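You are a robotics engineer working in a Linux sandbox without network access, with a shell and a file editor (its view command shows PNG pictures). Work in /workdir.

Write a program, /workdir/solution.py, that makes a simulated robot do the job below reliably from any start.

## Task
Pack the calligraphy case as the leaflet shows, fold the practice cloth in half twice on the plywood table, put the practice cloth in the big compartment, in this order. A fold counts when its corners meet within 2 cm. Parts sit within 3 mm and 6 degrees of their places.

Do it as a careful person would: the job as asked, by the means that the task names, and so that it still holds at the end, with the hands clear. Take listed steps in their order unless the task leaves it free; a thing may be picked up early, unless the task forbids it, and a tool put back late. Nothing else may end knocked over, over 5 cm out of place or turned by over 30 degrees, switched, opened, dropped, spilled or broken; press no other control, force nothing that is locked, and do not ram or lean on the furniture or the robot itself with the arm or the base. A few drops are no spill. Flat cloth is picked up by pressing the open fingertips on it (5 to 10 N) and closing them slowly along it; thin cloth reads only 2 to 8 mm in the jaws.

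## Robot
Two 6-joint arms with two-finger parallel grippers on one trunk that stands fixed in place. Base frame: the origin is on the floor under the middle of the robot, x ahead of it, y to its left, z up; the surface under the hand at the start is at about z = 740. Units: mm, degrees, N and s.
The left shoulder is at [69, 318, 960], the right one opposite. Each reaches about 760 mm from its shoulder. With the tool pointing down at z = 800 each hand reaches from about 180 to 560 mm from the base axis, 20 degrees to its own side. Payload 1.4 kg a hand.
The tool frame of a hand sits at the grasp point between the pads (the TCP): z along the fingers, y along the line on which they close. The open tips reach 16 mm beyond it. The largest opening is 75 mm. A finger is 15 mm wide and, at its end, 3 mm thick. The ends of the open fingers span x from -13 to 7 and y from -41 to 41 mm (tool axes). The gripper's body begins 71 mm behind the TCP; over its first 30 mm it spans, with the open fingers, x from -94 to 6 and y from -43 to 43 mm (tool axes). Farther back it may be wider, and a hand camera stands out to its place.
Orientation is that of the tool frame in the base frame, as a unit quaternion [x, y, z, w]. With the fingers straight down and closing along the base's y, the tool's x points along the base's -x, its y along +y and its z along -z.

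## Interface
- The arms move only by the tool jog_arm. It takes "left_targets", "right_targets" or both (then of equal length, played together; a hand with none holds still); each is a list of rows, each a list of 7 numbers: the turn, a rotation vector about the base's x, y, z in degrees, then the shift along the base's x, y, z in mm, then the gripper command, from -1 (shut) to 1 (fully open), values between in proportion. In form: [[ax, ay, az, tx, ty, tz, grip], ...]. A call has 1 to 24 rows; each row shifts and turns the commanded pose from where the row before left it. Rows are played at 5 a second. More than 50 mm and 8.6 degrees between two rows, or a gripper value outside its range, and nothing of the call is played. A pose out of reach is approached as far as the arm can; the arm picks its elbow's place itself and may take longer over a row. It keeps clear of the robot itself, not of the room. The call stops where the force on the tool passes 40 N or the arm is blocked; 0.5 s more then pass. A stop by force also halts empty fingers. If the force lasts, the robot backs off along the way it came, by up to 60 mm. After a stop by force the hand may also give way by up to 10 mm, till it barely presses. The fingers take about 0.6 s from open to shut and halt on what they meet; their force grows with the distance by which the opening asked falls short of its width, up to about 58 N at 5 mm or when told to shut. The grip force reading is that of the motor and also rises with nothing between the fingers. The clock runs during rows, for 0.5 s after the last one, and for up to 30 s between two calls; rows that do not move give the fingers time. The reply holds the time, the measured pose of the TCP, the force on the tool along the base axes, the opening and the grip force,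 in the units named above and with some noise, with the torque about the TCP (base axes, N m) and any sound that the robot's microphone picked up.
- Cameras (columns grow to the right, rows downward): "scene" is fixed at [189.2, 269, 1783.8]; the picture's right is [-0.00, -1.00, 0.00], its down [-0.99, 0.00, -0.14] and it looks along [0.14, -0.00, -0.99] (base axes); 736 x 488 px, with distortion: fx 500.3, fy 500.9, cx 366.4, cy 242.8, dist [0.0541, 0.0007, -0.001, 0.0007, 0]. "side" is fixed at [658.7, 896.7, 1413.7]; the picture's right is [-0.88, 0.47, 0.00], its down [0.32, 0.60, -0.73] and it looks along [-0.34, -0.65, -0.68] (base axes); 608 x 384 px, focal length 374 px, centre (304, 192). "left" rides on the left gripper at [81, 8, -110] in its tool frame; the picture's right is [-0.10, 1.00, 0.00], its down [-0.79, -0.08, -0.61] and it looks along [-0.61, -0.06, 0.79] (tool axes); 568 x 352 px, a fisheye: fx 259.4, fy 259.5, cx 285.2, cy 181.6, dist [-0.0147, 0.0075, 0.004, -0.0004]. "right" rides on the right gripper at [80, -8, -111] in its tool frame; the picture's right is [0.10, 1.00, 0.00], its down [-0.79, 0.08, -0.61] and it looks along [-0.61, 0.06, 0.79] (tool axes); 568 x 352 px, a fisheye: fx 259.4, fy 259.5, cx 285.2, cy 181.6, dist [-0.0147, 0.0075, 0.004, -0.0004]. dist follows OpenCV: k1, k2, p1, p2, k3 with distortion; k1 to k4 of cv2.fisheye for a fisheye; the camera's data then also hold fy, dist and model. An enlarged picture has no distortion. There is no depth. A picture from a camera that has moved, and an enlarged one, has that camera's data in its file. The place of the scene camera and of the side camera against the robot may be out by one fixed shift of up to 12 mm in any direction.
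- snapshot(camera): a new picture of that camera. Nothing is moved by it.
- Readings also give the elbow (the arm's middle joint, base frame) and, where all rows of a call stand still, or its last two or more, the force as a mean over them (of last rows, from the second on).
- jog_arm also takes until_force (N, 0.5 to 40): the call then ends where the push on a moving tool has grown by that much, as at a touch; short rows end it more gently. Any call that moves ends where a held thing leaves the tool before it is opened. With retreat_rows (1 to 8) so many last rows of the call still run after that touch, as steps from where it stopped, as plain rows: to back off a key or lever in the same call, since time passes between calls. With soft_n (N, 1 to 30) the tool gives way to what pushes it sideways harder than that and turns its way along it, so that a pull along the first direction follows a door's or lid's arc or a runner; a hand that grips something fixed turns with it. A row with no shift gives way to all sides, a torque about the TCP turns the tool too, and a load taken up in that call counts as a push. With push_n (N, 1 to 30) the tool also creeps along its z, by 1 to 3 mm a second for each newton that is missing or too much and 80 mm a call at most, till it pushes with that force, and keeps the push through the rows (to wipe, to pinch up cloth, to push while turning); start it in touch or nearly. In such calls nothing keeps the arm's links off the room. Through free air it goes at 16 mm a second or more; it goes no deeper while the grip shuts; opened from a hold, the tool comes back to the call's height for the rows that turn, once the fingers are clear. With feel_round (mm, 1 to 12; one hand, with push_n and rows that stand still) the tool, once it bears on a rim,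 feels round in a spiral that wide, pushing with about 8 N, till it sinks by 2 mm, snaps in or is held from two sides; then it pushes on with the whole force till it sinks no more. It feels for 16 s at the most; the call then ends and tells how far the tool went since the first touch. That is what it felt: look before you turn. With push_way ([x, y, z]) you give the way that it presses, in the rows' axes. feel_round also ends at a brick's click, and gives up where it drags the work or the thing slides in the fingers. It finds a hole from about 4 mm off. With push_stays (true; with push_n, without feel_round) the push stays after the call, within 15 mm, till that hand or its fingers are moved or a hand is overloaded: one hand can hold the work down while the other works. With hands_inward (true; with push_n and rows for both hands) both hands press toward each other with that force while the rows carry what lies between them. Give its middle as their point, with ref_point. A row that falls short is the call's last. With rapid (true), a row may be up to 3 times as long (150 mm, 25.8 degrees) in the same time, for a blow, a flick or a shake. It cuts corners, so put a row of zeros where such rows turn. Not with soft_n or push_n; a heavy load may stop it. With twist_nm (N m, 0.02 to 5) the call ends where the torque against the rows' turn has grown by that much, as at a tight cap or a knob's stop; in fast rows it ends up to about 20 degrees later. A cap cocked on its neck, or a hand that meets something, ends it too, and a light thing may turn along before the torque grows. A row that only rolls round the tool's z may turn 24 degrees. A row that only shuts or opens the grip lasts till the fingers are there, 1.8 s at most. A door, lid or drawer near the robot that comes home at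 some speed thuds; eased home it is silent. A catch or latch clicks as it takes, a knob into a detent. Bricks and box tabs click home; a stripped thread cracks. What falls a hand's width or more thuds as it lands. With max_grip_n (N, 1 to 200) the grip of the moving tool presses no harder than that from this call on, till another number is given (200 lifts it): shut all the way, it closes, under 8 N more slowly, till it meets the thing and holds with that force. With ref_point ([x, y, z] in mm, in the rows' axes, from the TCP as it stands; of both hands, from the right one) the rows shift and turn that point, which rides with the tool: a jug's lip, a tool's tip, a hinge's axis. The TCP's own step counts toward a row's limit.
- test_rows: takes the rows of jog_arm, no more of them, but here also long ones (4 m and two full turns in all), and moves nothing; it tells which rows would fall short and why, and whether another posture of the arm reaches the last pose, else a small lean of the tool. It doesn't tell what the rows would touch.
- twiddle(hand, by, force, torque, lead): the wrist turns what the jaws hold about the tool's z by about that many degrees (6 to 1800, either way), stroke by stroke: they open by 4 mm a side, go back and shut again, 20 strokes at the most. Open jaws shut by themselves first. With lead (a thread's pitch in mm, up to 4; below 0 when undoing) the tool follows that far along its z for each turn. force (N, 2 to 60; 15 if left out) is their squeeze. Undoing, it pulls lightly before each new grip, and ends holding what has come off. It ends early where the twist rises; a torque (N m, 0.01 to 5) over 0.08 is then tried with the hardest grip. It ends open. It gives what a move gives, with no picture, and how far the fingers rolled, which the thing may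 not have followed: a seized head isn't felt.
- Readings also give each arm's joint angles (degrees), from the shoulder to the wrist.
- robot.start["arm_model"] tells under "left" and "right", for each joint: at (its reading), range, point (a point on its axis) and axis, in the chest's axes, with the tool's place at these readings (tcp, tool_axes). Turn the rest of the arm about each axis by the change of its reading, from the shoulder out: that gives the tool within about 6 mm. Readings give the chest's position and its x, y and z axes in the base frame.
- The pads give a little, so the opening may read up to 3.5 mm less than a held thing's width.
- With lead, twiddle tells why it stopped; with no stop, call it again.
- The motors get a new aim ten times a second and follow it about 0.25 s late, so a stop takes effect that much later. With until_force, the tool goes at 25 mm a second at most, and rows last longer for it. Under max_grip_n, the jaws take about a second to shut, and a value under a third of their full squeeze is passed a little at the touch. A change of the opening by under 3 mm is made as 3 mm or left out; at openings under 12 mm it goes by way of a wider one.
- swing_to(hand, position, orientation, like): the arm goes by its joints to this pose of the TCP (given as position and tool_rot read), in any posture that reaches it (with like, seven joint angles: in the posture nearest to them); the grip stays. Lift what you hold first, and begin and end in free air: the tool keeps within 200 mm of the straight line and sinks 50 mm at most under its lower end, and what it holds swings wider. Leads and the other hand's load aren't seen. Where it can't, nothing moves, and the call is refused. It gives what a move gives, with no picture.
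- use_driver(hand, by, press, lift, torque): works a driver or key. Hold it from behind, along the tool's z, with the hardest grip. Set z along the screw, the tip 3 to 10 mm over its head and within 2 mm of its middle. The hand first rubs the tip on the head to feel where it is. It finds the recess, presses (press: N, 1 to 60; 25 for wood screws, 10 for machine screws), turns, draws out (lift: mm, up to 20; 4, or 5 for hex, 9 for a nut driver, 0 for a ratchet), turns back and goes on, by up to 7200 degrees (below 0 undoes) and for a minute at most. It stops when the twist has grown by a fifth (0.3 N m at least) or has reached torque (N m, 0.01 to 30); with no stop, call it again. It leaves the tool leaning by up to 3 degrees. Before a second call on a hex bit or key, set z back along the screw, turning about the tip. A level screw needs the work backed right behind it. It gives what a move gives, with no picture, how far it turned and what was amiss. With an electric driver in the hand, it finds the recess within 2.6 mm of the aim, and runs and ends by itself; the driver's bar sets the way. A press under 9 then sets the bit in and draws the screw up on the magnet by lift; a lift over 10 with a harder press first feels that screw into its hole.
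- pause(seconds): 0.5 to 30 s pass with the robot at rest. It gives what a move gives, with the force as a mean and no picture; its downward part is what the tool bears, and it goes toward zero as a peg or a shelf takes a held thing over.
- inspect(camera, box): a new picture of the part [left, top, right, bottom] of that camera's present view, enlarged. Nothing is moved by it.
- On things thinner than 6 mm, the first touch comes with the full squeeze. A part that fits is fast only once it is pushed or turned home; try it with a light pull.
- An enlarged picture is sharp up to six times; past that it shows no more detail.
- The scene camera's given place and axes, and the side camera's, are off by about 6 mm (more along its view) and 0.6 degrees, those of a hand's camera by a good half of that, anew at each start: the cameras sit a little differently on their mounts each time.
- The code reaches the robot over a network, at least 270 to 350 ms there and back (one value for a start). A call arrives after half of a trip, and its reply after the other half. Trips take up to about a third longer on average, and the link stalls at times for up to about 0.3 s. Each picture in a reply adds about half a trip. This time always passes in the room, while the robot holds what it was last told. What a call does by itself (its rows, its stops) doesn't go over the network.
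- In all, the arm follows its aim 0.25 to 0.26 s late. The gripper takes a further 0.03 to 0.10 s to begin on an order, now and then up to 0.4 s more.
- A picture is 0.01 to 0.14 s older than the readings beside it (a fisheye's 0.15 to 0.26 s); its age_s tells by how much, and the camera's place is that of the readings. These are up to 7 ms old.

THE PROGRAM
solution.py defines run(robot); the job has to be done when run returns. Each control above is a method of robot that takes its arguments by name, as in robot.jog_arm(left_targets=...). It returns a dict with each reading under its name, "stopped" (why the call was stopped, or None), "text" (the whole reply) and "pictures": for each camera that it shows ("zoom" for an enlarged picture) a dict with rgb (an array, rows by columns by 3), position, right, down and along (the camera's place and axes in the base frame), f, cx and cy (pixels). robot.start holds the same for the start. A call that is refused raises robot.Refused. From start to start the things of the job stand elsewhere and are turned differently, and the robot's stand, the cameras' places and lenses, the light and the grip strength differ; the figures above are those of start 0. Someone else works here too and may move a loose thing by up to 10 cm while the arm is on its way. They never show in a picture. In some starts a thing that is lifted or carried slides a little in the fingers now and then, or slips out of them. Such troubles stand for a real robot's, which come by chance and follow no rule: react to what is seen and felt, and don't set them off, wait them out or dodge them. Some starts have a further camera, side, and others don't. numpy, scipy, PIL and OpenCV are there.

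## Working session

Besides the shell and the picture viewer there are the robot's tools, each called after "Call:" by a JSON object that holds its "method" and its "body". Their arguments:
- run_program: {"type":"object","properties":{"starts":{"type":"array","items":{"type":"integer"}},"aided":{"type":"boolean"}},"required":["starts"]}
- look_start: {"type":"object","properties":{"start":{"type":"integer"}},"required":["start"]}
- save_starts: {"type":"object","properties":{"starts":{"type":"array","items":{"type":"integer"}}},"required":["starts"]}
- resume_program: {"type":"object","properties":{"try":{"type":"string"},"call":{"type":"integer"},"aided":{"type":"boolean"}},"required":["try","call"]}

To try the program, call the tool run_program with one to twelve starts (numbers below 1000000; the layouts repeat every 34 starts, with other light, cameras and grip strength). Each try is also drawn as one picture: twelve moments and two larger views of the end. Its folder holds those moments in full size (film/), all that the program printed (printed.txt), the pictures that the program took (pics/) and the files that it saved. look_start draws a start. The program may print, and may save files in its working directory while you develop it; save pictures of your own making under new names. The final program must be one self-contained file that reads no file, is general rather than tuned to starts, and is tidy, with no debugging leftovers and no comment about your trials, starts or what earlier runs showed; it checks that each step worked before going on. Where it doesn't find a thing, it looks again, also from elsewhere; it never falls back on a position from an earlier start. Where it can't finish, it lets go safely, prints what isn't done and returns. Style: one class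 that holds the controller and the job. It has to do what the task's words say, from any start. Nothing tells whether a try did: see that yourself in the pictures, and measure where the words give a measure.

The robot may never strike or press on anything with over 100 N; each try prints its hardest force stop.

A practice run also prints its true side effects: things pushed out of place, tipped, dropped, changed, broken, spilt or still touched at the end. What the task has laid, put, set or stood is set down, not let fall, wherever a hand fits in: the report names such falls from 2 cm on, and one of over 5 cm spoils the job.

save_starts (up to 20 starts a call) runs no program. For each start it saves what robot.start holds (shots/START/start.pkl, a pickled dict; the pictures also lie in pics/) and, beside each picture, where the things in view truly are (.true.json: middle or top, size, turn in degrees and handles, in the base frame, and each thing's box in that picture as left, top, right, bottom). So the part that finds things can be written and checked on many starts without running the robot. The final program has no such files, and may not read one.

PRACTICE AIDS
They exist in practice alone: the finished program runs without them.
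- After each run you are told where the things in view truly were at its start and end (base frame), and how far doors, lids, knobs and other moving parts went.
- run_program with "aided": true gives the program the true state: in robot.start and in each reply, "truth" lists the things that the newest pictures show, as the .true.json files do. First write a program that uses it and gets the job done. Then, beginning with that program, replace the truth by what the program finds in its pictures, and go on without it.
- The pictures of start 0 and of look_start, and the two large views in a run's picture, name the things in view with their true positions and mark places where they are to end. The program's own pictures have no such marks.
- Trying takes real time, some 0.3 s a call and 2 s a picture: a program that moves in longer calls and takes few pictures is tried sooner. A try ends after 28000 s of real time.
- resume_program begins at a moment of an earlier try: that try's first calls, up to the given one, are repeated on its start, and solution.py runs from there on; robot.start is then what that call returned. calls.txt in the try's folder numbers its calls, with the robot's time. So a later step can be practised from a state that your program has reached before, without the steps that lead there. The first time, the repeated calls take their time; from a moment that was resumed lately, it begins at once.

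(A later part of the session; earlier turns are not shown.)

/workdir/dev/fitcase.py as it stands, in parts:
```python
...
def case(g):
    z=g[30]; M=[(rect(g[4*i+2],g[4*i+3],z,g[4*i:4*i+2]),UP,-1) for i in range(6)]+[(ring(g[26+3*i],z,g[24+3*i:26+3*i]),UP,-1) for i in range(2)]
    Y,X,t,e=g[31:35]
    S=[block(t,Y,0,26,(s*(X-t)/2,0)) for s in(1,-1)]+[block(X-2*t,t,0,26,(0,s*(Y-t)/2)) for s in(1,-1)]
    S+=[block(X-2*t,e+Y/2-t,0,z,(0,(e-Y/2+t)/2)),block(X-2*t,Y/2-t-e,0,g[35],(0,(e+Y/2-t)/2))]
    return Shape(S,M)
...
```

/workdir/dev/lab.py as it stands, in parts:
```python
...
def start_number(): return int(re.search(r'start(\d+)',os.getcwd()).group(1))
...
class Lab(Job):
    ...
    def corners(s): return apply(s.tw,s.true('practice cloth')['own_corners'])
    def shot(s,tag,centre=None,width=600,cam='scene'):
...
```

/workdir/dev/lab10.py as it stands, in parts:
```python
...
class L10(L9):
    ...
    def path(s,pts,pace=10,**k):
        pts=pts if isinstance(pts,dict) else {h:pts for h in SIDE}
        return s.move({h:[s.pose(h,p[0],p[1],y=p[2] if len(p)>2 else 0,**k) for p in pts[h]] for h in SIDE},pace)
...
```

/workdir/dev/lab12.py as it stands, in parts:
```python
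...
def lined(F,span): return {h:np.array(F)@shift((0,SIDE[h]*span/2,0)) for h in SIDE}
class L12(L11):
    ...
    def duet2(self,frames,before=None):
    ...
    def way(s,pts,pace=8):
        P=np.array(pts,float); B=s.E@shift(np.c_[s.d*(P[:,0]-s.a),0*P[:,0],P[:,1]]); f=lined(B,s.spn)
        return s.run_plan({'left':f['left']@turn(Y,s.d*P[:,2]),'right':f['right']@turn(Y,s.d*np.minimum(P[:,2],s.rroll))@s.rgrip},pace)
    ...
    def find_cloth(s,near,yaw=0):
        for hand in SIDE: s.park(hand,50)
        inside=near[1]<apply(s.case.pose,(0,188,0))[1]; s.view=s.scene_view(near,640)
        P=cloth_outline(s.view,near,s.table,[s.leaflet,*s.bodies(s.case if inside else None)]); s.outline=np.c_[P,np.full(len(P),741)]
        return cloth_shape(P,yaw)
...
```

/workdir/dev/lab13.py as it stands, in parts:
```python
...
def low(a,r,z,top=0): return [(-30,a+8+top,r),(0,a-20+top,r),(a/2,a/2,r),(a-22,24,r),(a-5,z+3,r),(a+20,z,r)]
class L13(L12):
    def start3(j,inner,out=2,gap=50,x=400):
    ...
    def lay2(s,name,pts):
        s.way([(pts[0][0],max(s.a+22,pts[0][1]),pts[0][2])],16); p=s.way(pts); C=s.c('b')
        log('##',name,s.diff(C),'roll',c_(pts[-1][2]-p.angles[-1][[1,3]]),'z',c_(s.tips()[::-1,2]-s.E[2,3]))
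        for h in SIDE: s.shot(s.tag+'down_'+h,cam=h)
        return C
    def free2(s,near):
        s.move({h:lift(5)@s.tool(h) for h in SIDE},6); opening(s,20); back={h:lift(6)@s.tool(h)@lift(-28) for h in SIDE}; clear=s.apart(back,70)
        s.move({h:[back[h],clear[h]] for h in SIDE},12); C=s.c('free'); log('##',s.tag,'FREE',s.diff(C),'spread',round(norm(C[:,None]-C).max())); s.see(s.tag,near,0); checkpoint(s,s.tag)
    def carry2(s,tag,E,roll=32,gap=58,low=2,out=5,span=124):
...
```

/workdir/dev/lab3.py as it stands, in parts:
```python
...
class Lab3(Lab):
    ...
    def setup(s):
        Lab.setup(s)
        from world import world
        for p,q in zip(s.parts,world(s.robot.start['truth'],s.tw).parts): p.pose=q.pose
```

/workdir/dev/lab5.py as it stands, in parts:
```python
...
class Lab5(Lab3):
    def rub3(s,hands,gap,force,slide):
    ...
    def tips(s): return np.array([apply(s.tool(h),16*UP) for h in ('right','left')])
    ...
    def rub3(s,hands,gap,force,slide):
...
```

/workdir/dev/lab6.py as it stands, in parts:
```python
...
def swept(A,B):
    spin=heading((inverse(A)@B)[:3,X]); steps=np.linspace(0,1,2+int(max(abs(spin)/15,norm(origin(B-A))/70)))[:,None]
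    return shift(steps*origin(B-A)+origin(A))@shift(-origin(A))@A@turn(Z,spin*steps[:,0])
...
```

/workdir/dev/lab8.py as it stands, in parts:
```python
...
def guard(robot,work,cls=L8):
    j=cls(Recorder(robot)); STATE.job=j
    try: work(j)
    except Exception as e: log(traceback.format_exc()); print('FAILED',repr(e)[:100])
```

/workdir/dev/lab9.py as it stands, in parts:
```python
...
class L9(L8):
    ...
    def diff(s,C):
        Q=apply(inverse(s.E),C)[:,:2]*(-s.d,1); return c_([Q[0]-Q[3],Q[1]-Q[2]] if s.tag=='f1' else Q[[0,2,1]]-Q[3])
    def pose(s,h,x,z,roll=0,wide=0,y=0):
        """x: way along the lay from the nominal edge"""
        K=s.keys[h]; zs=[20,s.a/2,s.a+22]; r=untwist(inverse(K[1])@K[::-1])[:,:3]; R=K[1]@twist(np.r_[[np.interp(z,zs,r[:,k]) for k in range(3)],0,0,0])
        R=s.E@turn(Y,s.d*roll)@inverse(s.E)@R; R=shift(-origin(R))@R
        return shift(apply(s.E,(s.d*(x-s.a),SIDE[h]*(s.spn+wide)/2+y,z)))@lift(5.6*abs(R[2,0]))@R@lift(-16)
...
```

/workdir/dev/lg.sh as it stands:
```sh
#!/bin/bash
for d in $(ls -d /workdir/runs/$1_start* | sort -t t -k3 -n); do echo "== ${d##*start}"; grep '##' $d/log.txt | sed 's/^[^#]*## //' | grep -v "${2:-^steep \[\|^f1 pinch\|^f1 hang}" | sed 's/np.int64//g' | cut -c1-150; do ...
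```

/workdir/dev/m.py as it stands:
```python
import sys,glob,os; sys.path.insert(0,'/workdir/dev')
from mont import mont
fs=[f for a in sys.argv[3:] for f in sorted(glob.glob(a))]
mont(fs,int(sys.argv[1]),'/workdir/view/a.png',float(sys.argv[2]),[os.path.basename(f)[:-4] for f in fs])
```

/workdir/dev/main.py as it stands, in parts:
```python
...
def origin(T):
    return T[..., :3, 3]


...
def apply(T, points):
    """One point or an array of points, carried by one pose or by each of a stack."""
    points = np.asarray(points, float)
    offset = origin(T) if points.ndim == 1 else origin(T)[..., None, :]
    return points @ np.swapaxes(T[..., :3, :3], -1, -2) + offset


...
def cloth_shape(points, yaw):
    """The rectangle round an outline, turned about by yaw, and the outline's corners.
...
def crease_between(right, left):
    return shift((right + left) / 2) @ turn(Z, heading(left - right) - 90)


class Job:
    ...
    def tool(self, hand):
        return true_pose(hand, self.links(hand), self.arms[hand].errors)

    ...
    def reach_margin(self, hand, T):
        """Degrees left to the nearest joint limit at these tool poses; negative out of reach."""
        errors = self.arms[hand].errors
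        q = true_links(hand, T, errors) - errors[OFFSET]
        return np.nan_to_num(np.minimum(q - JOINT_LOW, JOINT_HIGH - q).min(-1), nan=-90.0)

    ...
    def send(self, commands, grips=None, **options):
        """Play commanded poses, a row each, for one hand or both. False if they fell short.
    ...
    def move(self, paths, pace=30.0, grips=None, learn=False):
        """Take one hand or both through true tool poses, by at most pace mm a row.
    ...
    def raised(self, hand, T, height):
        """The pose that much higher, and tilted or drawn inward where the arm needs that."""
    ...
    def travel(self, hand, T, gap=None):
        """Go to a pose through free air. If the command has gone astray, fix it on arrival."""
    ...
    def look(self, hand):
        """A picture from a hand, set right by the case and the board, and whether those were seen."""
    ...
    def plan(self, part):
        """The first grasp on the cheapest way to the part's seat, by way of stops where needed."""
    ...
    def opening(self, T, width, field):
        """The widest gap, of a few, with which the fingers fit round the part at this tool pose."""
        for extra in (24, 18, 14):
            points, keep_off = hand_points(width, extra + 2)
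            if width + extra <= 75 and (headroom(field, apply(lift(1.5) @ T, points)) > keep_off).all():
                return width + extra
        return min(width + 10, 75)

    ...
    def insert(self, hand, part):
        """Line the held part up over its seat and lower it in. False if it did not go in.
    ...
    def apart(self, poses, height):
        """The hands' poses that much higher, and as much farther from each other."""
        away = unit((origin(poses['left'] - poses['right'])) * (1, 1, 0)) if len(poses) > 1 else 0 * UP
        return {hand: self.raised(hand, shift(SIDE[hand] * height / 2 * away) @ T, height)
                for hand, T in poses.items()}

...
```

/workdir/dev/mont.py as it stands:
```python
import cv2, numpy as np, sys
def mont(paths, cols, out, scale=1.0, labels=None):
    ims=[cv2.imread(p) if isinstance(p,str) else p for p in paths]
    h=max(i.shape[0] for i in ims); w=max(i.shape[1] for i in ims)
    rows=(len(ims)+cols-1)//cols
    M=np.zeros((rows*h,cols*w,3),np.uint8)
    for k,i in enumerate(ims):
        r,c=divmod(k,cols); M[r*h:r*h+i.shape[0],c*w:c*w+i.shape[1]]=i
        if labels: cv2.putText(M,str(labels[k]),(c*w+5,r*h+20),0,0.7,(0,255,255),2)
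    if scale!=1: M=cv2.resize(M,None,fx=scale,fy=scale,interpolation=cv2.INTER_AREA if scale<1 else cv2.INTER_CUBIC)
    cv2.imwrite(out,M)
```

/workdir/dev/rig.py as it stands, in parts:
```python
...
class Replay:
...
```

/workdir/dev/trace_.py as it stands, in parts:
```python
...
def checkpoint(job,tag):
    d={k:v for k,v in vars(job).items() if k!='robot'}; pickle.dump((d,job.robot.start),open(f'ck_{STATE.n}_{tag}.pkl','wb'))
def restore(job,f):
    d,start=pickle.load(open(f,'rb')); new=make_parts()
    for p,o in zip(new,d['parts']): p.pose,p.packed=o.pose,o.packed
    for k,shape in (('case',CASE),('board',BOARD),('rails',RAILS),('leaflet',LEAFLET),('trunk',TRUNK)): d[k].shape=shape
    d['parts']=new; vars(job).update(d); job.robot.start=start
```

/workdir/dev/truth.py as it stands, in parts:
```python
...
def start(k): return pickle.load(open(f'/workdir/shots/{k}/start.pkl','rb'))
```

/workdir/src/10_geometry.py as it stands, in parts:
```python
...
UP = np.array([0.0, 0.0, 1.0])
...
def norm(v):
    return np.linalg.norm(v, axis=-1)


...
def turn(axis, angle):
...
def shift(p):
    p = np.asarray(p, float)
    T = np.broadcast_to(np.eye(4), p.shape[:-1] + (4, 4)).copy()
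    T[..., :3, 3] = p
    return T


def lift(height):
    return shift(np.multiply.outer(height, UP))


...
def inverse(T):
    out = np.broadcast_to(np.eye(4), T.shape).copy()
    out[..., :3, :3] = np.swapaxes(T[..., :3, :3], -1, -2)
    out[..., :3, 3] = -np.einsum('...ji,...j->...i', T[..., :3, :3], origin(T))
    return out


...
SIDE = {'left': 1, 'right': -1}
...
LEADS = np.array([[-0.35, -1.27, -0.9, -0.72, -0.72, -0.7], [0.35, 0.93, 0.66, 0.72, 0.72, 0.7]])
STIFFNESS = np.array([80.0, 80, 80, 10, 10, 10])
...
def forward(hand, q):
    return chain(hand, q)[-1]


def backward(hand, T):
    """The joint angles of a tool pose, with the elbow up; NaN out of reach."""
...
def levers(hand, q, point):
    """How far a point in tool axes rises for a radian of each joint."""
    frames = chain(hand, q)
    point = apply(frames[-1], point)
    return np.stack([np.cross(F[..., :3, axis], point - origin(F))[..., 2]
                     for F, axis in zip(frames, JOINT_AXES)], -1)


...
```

View /workdir/view/a.png

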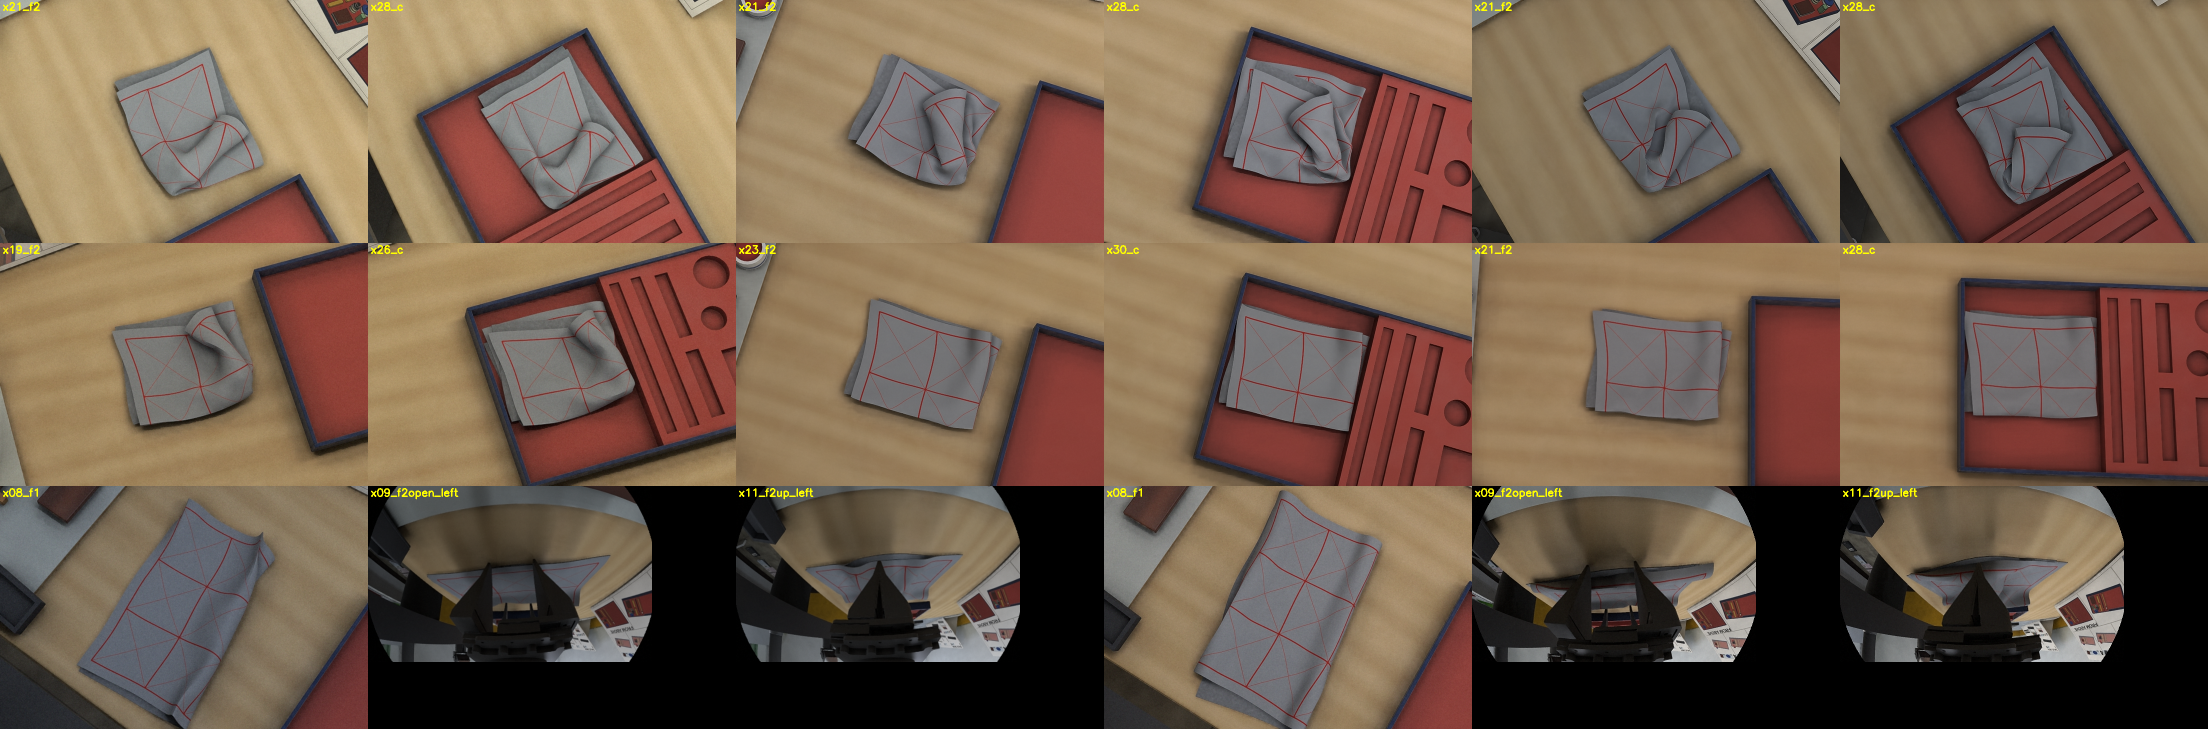

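```bash
cd /workdir; for s in 207 241 37; do grep '##' runs/035_start$s/log.txt | sed 's/^[^#]*## //' | head -6 | cut -c1-150; done; grep -h "CLOTH flat" runs/035_start241/log.txt | cut -c1-120; cat > dev/t72.py <<'EOF'
from lab13 import *
import glob
for st in (3,37,71,105,139,173,207,241):
    d=f'/workdir/runs/035_start{st}'; ck=glob.glob(d+'/ck_*_f1.pkl')[0]
    R=Replay(d); j=L13.__new__(L13); j.robot=R; restore(j,ck); j.park=lambda *a:0
    ks=[k for k,c in enumerate(R.c) if c[0]=='inspect']; R.k=ks[2]
    c=j.find_cloth(origin(j.case.pose)+(16,359,0)); C=apply(j.tw,[x for x in R.start['truth'] if x['name']=='practice cloth'][0]['own_corners'])
    print(st,c_((c.corners.reshape(4,3)-C[[1,0,2,3]])[:,:2]),c.size.round())
    if st==241: cv2.imwrite('/workdir/view/t.png',j.view.picture['rgb'][:,:,::-1])
EOF
cd dev; python t72.py; cd ..; python dev/m.py 4 0.8 view/t.png runs/035_start241/x0[01]*.png runs/035_start139/x01*.png runs/035_start207/x0[2-7]*.png runs/035_start139/x0[67]*.png
```

```text
f1 pinch (50, 10) open [50.0, 50.0] gaps L,R [2.2, 2.2] x R,L before [-0. -0.] after [-5.4 -0.1] span 237
f1 hang [135,126,175,167] [[2,-1],[11,-1]] lean {'l': '[10,10,20]', 'r': '[-50,-20,-10]'}
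steep [-15,-29] y0 [[-35,-2],[-25,0]] edge [31,-2,-27,-4]
steep [-30,-39] y0 [[-7,1],[-20,1]] edge [4,-9,-29,-3]
steep [-32,-46] y0 [[-2,4],[5,5]] edge [-1,-38,-33,-3]
f1 free [[1,5],[5,5]]
f1 pinch (50, 10) open [50.0, 50.0] gaps L,R [2.2, 2.2] x R,L before [ 1.1 -0.4] after [-0.7 -0.2] span 238
f1 hang [134,149,158,169] [[5,22],[10,24]] lean {'l': '[20,0,20]', 'r': '[-40,-19,-10]'}
steep [-15,-29] y0 [[-35,25],[-11,25]] edge [22,4,-7,-12]
steep [-30,-33] y0 [[1,24],[-10,25]] edge [-16,3,-7,-15]
steep [-28,-36] y0 [[-11,25],[-3,26]] edge [0,-4,-7,-12]
f1 free [[1,26],[-2,26]]
f1 pinch (50, 10) open [49.9, 49.9] gaps L,R [2.2, 2.4] x R,L before [2.7 0.4] after [-2.5 -1. ] span 239
f1 hang [133,128,177,168] [[7,0],[12,-1]] lean {'l': '[10,0,20]', 'r': '[-50,-19,-10]'}
steep [-15,-29] y0 [[-1,4],[-12,3]] edge [-9,-17,-29,-10]
steep [-14,-33] y0 [[-1,6],[-5,5]] edge [-10,-24,-29,-11]
f1 free [[-2,6],[-5,5]]
f2 inner 9 out 0 edges -10.5 7 162.0 gaps L,R [3.3, 1.6] x R,L [-0.3 -2. ] span 146 [90,90] [-25,0,30,0]
[ 39    57] CLOTH flat [[234, 306, 741], [233, 32, 741], [576, 27, 741], [577, 300, 741]] 1.0 743.0 gaps [75.1, 75.1] tiTraceback (most recent call last):
  File "/workdir/dev/t72.py", line 7, in <module>
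    c=j.find_cloth(origin(j.case.pose)+(16,359,0)); C=apply(j.tw,[x for x in R.start['truth'] if x['name']=='practice cloth'][0]['own_corners'])
  File "/workdir/dev/lab12.py", line 70, in find_cloth
    inside=near[1]<apply(s.case.pose,(0,188,0))[1]; s.view=s.scene_view(near,640)
                                                           ~~~~~~~~~~~~^^^^^^^^^^
  File "/workdir/dev/main.py", line 1325, in scene_view
    reply = self.robot.inspect(camera='scene', box=np.r_[corner, corner + box].astype(int).tolist())
  File "/workdir/dev/rig.py", line 43, in call
    if s.k>=len(s.c) or s.c[s.k][0]!=name or (s.until and STATE.n>=s.until): raise Done(s.k,name)
                                                                             ^^^^^^^^^^^^^^^^^^^^
rig.Done: (38, 'inspect')
```

View /workdir/view/a.png

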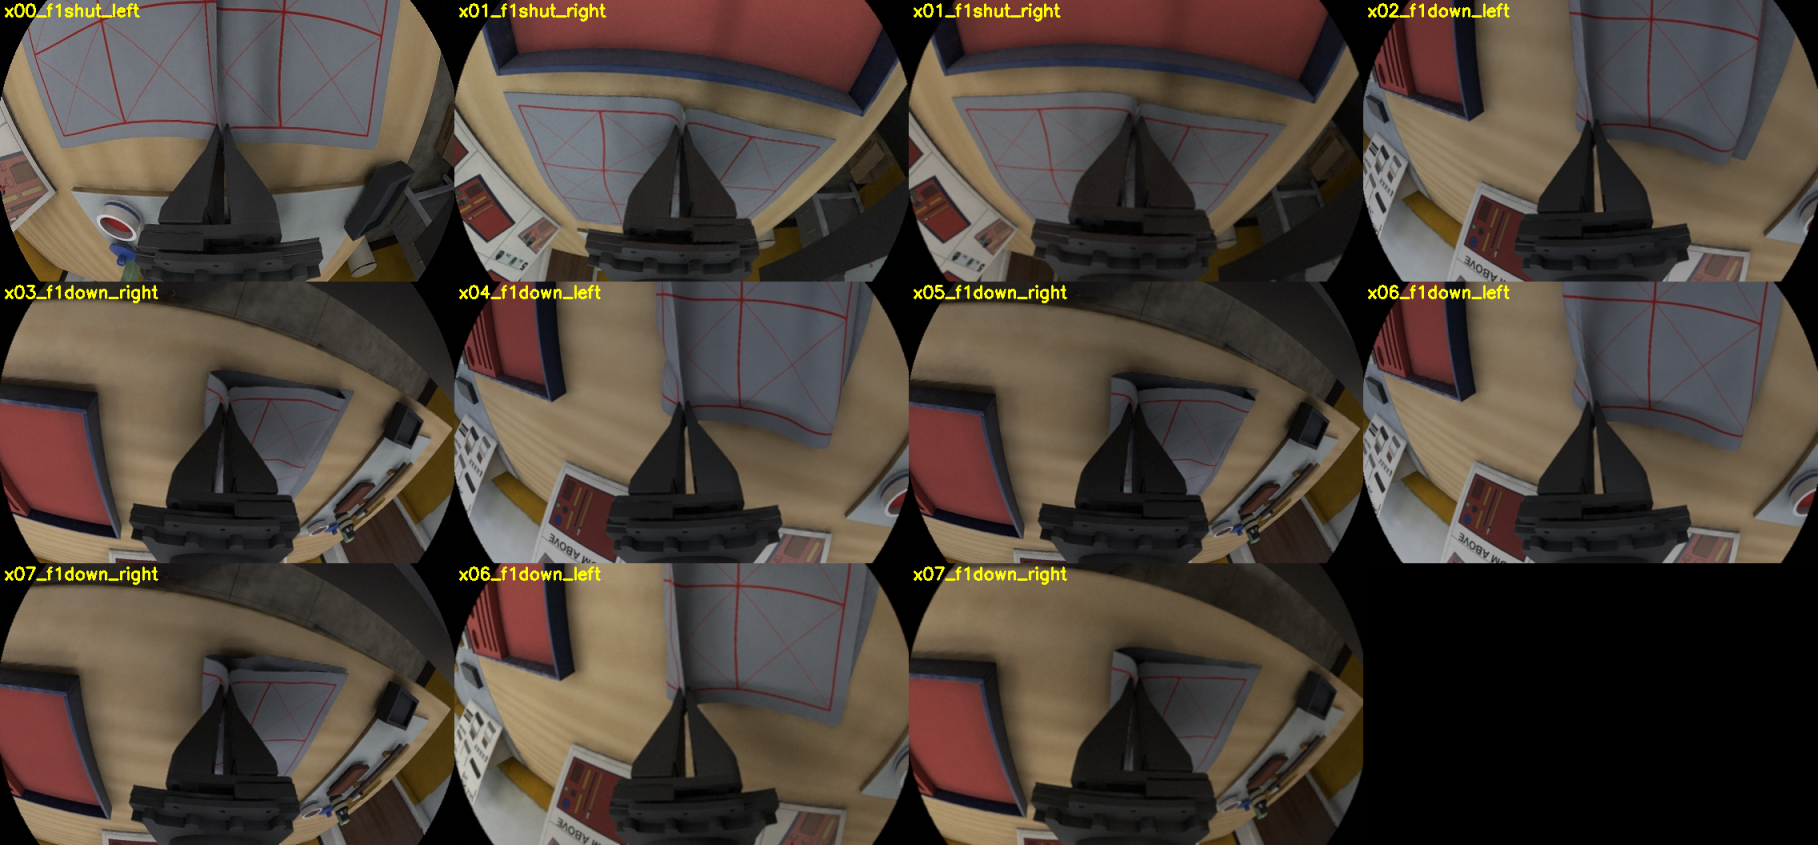

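```bash
cd /workdir; grep -n "def levers" -A8 src/10_geometry.py; grep -n "^LEADS\|^STIFFNESS" -A2 src/*.py; cat > dev/lab14.py <<'EOF'
from lab13 import *
class L14(L13):
    def first(j,rows=0,gap=50,force=10,th=-80):
        cx,cy=origin(j.case.pose)[:2]; c=j.find_cloth(origin(j.case.pose)+(16,359,0)); K=c.corners; C=j.c('flat')
        F=crease_between(K[:,0].mean(0),K[:,1].mean(0))@shift((-17.15*rows,0,0)); span=norm(K[0,1]-K[0,0])-34; s_,c_=abs(np.sin(np.radians(th))),np.cos(np.radians(th))
        j.H=shift((max(cx-170,215)+(274*s_+171*c_)/2,cy+188+30+(274*c_+171*s_)/2,741))@turn(Z,th); j.th=th; a=151
        j.E=E=j.H@shift((25,0,0)); j.d,j.a,j.tag,j.spn=1,a,'f1',span; j.rgrip=np.eye(4); j.rroll=90
        j.plan=plan=j.duet2(lined([F,lift(25)@F,lift(a/2)@F,*swept(lift(a+36)@F,E@shift((-a-30,0,a+22)))],span))
        if not np.isfinite(plan.cost): raise RuntimeError('no plan')
        P={h:np.array(p) for h,p in plan.paths.items()}; poses={h:P[h][0] for h in P}
        for h,T in j.apart(poses,80).items(): j.travel(h,T,gap); j.look(h)
        j.move({h:[j.raised(h,T,40),lift(25)@T,lift(8)@T] for h,T in poses.items()},10,learn=True); j.move(poses,4)
        for h in P: j.shot('f1open_'+h,cam=h)
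        j.rub3(poses,0,force,0); t=j.tips()
        for h in P: j.shot('f1shut_'+h,cam=h)
        j.move({h:[lift(2)@j.tool(h),P[h][1]] for h in P},8); G=[j.arms[h].gap for h in SIDE]
        j.move({h:P[h][2:] for h in P},18); j.robot.pause(seconds=1); H=j.c('hang')
        log('## f1 seen',c_(apply(inverse(F),[(C[1]+C[2])/2,(C[0]+C[3])/2])[:,0]),'gaps',G,'x R,L',c_(apply(inverse(F),t)[:,0]),'hang',c_(j.tips()[[1,0,0,1],2]-H[:,2]),j.diff(H),c_(plan.spins))
    def pressed(s,h,force,way,n):
        arm=s.arms[h]; lev=levers(h,arm.q,16*UP); return -np.degrees(force*lev/1000/STIFFNESS)
    def stroke(s,back,span,lengths,force):
        s.spn=span; x=s.a+20-back; s.way([(x,45,0)],16); opening(s,0,1); s.way([(x,14,0),(x,4,0)],6)
        s.rub3(SIDE,0,force,0); t0=s.tips()[::-1]; u=s.E[:3,0]*s.d; base={h:forward(h,s.arms[h].q) for h in SIDE}; L=np.array(lengths,float); cmd=np.zeros(2); gone=np.zeros(2); C0=s.c('s0')
        for k in range(10):
            step=np.where(L-gone>2,np.clip(L-gone,3,14),0)
            if not step.any(): break
            cmds={}
            for i,h in enumerate(SIDE):
                arm=s.arms[h]; way=backward(h,shift(np.outer(cmd[i]+step[i]*np.array([1/3,2/3,1]),u))@base[h]); sense=np.clip((backward(h,shift(5*u)@forward(h,way[-1]))-way[-1])/.15,-1,1)
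                cmds[h]=forward(h,way+s.pressed(h,force,0,0)+(LEADS[0]*(1-sense)+LEADS[1]*(1+sense))/2)
            s.send(cmds); cmd+=step; t=s.tips()[::-1]; gone=(t-t0)@u
        C1=s.c('s1'); z=t[:,2]-741
        s.move({h:[lift(3)@s.tool(h),lift(40)@s.tool(h)] for h in SIDE},8); C2=s.c('s2')
        log('## stroke',c_(L),'cmd',c_(cmd),'gone',c_(gone),'z',c_(z),'moved',c_((C1-C0)@u),'then',c_((C2-C0)@u),s.diff(C2))
    def loose(s):
        s.move({h:lift(5)@s.tool(h) for h in SIDE},6); opening(s,20); s.move({h:lift(6)@s.tool(h)@lift(-28) for h in SIDE},12); C=s.c('free'); log('##',s.tag,'loose',s.diff(C))
    def net(s):
        Q=apply(inverse(s.E),s.c('n'))[:,0]; return np.array([Q[3]-Q[0],Q[2]-Q[1]])
EOF
cat > solution.py <<'EOF'
import sys; sys.path.insert(0,'/workdir/dev')
from lab14 import *
def work(j):
    j.setup(); back,span,force,inner=[(50,170,5,7),(50,170,3,6),(50,170,8,7),(75,170,5,6),(50,230,5,5),(35,170,5,7),(75,150,3,6),(110,170,5,7)][start_number()//34%8]
    j.first(); a=j.a
    j.lay2('low',low(a,15,5)); j.loose()
    for k in range(3):
        need=j.net()+7
        if need.max()<4: break
        j.stroke(back,span,np.clip(need*1.6,0,45),force)
    j.move(j.apart({h:j.tool(h) for h in SIDE},60),12); j.see('f1',origin(j.H),j.th); checkpoint(j,'f1')
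    j.start3(inner,2); a=j.a
    j.lay2('low8',low(a,48,8)); j.free2(apply(j.E2,(55,0,0)))
    C=j.corners()
    if norm(C[:,None]-C).max()>50: return
    j.carry2('c',j.case.pose@shift((-20,89,5))); a=j.a
    j.lay2('low',low(a,44,6,22)); j.free2(apply(j.E,(55,0,0)))
def run(robot): guard(robot,work,L14)
EOF
cat > dev/t71.py <<'EOF'
from lab14 import *
import glob
d='/workdir/runs/035_start173'
ck=glob.glob(d+f'/ck_*_f1.pkl')[0]
R=Replay(d); j=L14.__new__(L14); j.robot=R; restore(j,ck); R.until=None
R.k=[k for k,c in enumerate(R.c) if c[0]=='inspect'][2]
for m in('park','travel','look','shot','rub3','set_gap','send'): setattr(j,m,lambda *a,**k:1)
def mv(paths,*a,**k): assert all(j.reach_margin(h,np.reshape(p,(-1,4,4))).min()>-2.5 for h,p in paths.items())
j.move=mv; j.c=lambda t:np.zeros((4,3)); R.pause=lambda **k:0
print(R.c[R.k][0])
j.find_cloth=lambda near:cloth_shape(np.float32([(x,y) for x in(240,583) for y in(36,310)]),0)
j.first(); print(j.plan.cost,c_(j.plan.angles)); j.lay2('x',low(j.a,15,5)); print(j.plan.cost,c_(j.plan.angles)); j.loose()
for b,sp in((50,170),(75,150),(110,170),(50,230)): j.stroke(b,sp,[20,20],5); print(j.plan.cost,c_(j.plan.angles))
EOF
cd dev; python t71.py 2>&1 | tail -30 | cut -c1-250
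```

```text
159:def levers(hand, q, point):
160-    """How far a point in tool axes rises for a radian of each joint."""
161-    frames = chain(hand, q)
162-    point = apply(frames[-1], point)
163-    return np.stack([np.cross(F[..., :3, axis], point - origin(F))[..., 2]
164-                     for F, axis in zip(frames, JOINT_AXES)], -1)
165-
166-
167-def joint_errors(hand, q, errors):
src/10_geometry.py:111:LEADS = np.array([[-0.35, -1.27, -0.9, -0.72, -0.72, -0.7], [0.35, 0.93, 0.66, 0.72, 0.72, 0.7]])
src/10_geometry.py:112:STIFFNESS = np.array([80.0, 80, 80, 10, 10, 10])
src/10_geometry.py-113-
src/10_geometry.py-114-# An arm's errors, six numbers each: joint offsets, their local part, bending under the hand's
inspect
Traceback (most recent call last):
  File "/workdir/dev/t71.py", line 12, in <module>
    j.first(); print(j.plan.cost,c_(j.plan.angles)); j.lay2('x',low(j.a,15,5)); print(j.plan.cost,c_(j.plan.angles)); j.loose()
    ~~~~~~~^^
  File "/workdir/dev/lab14.py", line 18, in first
    log('## f1 seen',c_(apply(inverse(F),[(C[1]+C[2])/2,(C[0]+C[3])/2])[:,0]),'gaps',G,'x R,L',c_(apply(inverse(F),t)[:,0]),'hang',c_(j.tips()[[1,0,0,1],2]-H[:,2]),j.diff(H),c_(plan.spins))
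                     ~~^^^^^^^^^^^^^^^^^^^^^^^^^^^^^^^^^^^^^^^^^^^^^^^^^^^^^^
TypeError: 'numpy.float64' object is not callable
```

```bash
cd /workdir; ls; cat dev/lab14.py; cat solution.py
```

```text
dev
pics
runs
shots
solution.py
src
start0
view
from lab13 import *
class L14(L13):
    def first(j,rows=0,gap=50,force=10,th=-80):
        cx,cy=origin(j.case.pose)[:2]; c=j.find_cloth(origin(j.case.pose)+(16,359,0)); K=c.corners; C=j.c('flat')
        F=crease_between(K[:,0].mean(0),K[:,1].mean(0))@shift((-17.15*rows,0,0)); span=norm(K[0,1]-K[0,0])-34; s_,c_=abs(np.sin(np.radians(th))),np.cos(np.radians(th))
        j.H=shift((max(cx-170,215)+(274*s_+171*c_)/2,cy+188+30+(274*c_+171*s_)/2,741))@turn(Z,th); j.th=th; a=151
        j.E=E=j.H@shift((25,0,0)); j.d,j.a,j.tag,j.spn=1,a,'f1',span; j.rgrip=np.eye(4); j.rroll=90
        j.plan=plan=j.duet2(lined([F,lift(25)@F,lift(a/2)@F,*swept(lift(a+36)@F,E@shift((-a-30,0,a+22)))],span))
        if not np.isfinite(plan.cost): raise RuntimeError('no plan')
        P={h:np.array(p) for h,p in plan.paths.items()}; poses={h:P[h][0] for h in P}
        for h,T in j.apart(poses,80).items(): j.travel(h,T,gap); j.look(h)
        j.move({h:[j.raised(h,T,40),lift(25)@T,lift(8)@T] for h,T in poses.items()},10,learn=True); j.move(poses,4)
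        for h in P: j.shot('f1open_'+h,cam=h)
        j.rub3(poses,0,force,0); t=j.tips()
        for h in P: j.shot('f1shut_'+h,cam=h)
        j.move({h:[lift(2)@j.tool(h),P[h][1]] for h in P},8); G=[j.arms[h].gap for h in SIDE]
        j.move({h:P[h][2:] for h in P},18); j.robot.pause(seconds=1); H=j.c('hang')
        log('## f1 seen',c_(apply(inverse(F),[(C[1]+C[2])/2,(C[0]+C[3])/2])[:,0]),'gaps',G,'x R,L',c_(apply(inverse(F),t)[:,0]),'hang',c_(j.tips()[[1,0,0,1],2]-H[:,2]),j.diff(H),c_(plan.spins))
    def pressed(s,h,force,way,n):
        arm=s.arms[h]; lev=levers(h,arm.q,16*UP); return -np.degrees(force*lev/1000/STIFFNESS)
    def stroke(s,back,span,lengths,force):
        s.spn=span; x=s.a+20-back; s.way([(x,45,0)],16); opening(s,0,1); s.way([(x,14,0),(x,4,0)],6)
        s.rub3(SIDE,0,force,0); t0=s.tips()[::-1]; u=s.E[:3,0]*s.d; base={h:forward(h,s.arms[h].q) for h in SIDE}; L=np.array(lengths,float); cmd=np.zeros(2); gone=np.zeros(2); C0=s.c('s0')
        for k in range(10):
            step=np.where(L-gone>2,np.clip(L-gone,3,14),0)
            if not step.any(): break
            cmds={}
            for i,h in enumerate(SIDE):
                arm=s.arms[h]; way=backward(h,shift(np.outer(cmd[i]+step[i]*np.array([1/3,2/3,1]),u))@base[h]); sense=np.clip((backward(h,shift(5*u)@forward(h,way[-1]))-way[-1])/.15,-1,1)
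                cmds[h]=forward(h,way+s.pressed(h,force,0,0)+(LEADS[0]*(1-sense)+LEADS[1]*(1+sense))/2)
            s.send(cmds); cmd+=step; t=s.tips()[::-1]; gone=(t-t0)@u
        C1=s.c('s1'); z=t[:,2]-741
        s.move({h:[lift(3)@s.tool(h),lift(40)@s.tool(h)] for h in SIDE},8); C2=s.c('s2')
        log('## stroke',c_(L),'cmd',c_(cmd),'gone',c_(gone),'z',c_(z),'moved',c_((C1-C0)@u),'then',c_((C2-C0)@u),s.diff(C2))
    def loose(s):
        s.move({h:lift(5)@s.tool(h) for h in SIDE},6); opening(s,20); s.move({h:lift(6)@s.tool(h)@lift(-28) for h in SIDE},12); C=s.c('free'); log('##',s.tag,'loose',s.diff(C))
    def net(s):
        Q=apply(inverse(s.E),s.c('n'))[:,0]; return np.array([Q[3]-Q[0],Q[2]-Q[1]])
import sys; sys.path.insert(0,'/workdir/dev')
from lab14 import *
def work(j):
    j.setup(); back,span,force,inner=[(50,170,5,7),(50,170,3,6),(50,170,8,7),(75,170,5,6),(50,230,5,5),(35,170,5,7),(75,150,3,6),(110,170,5,7)][start_number()//34%8]
    j.first(); a=j.a
    j.lay2('low',low(a,15,5)); j.loose()
    for k in range(3):
        need=j.net()+7
        if need.max()<4: break
        j.stroke(back,span,np.clip(need*1.6,0,45),force)
    j.move(j.apart({h:j.tool(h) for h in SIDE},60),12); j.see('f1',origin(j.H),j.th); checkpoint(j,'f1')
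    j.start3(inner,2); a=j.a
    j.lay2('low8',low(a,48,8)); j.free2(apply(j.E2,(55,0,0)))
    C=j.corners()
    if norm(C[:,None]-C).max()>50: return
    j.carry2('c',j.case.pose@shift((-20,89,5))); a=j.a
    j.lay2('low',low(a,44,6,22)); j.free2(apply(j.E,(55,0,0)))
def run(robot): guard(robot,work,L14)
```

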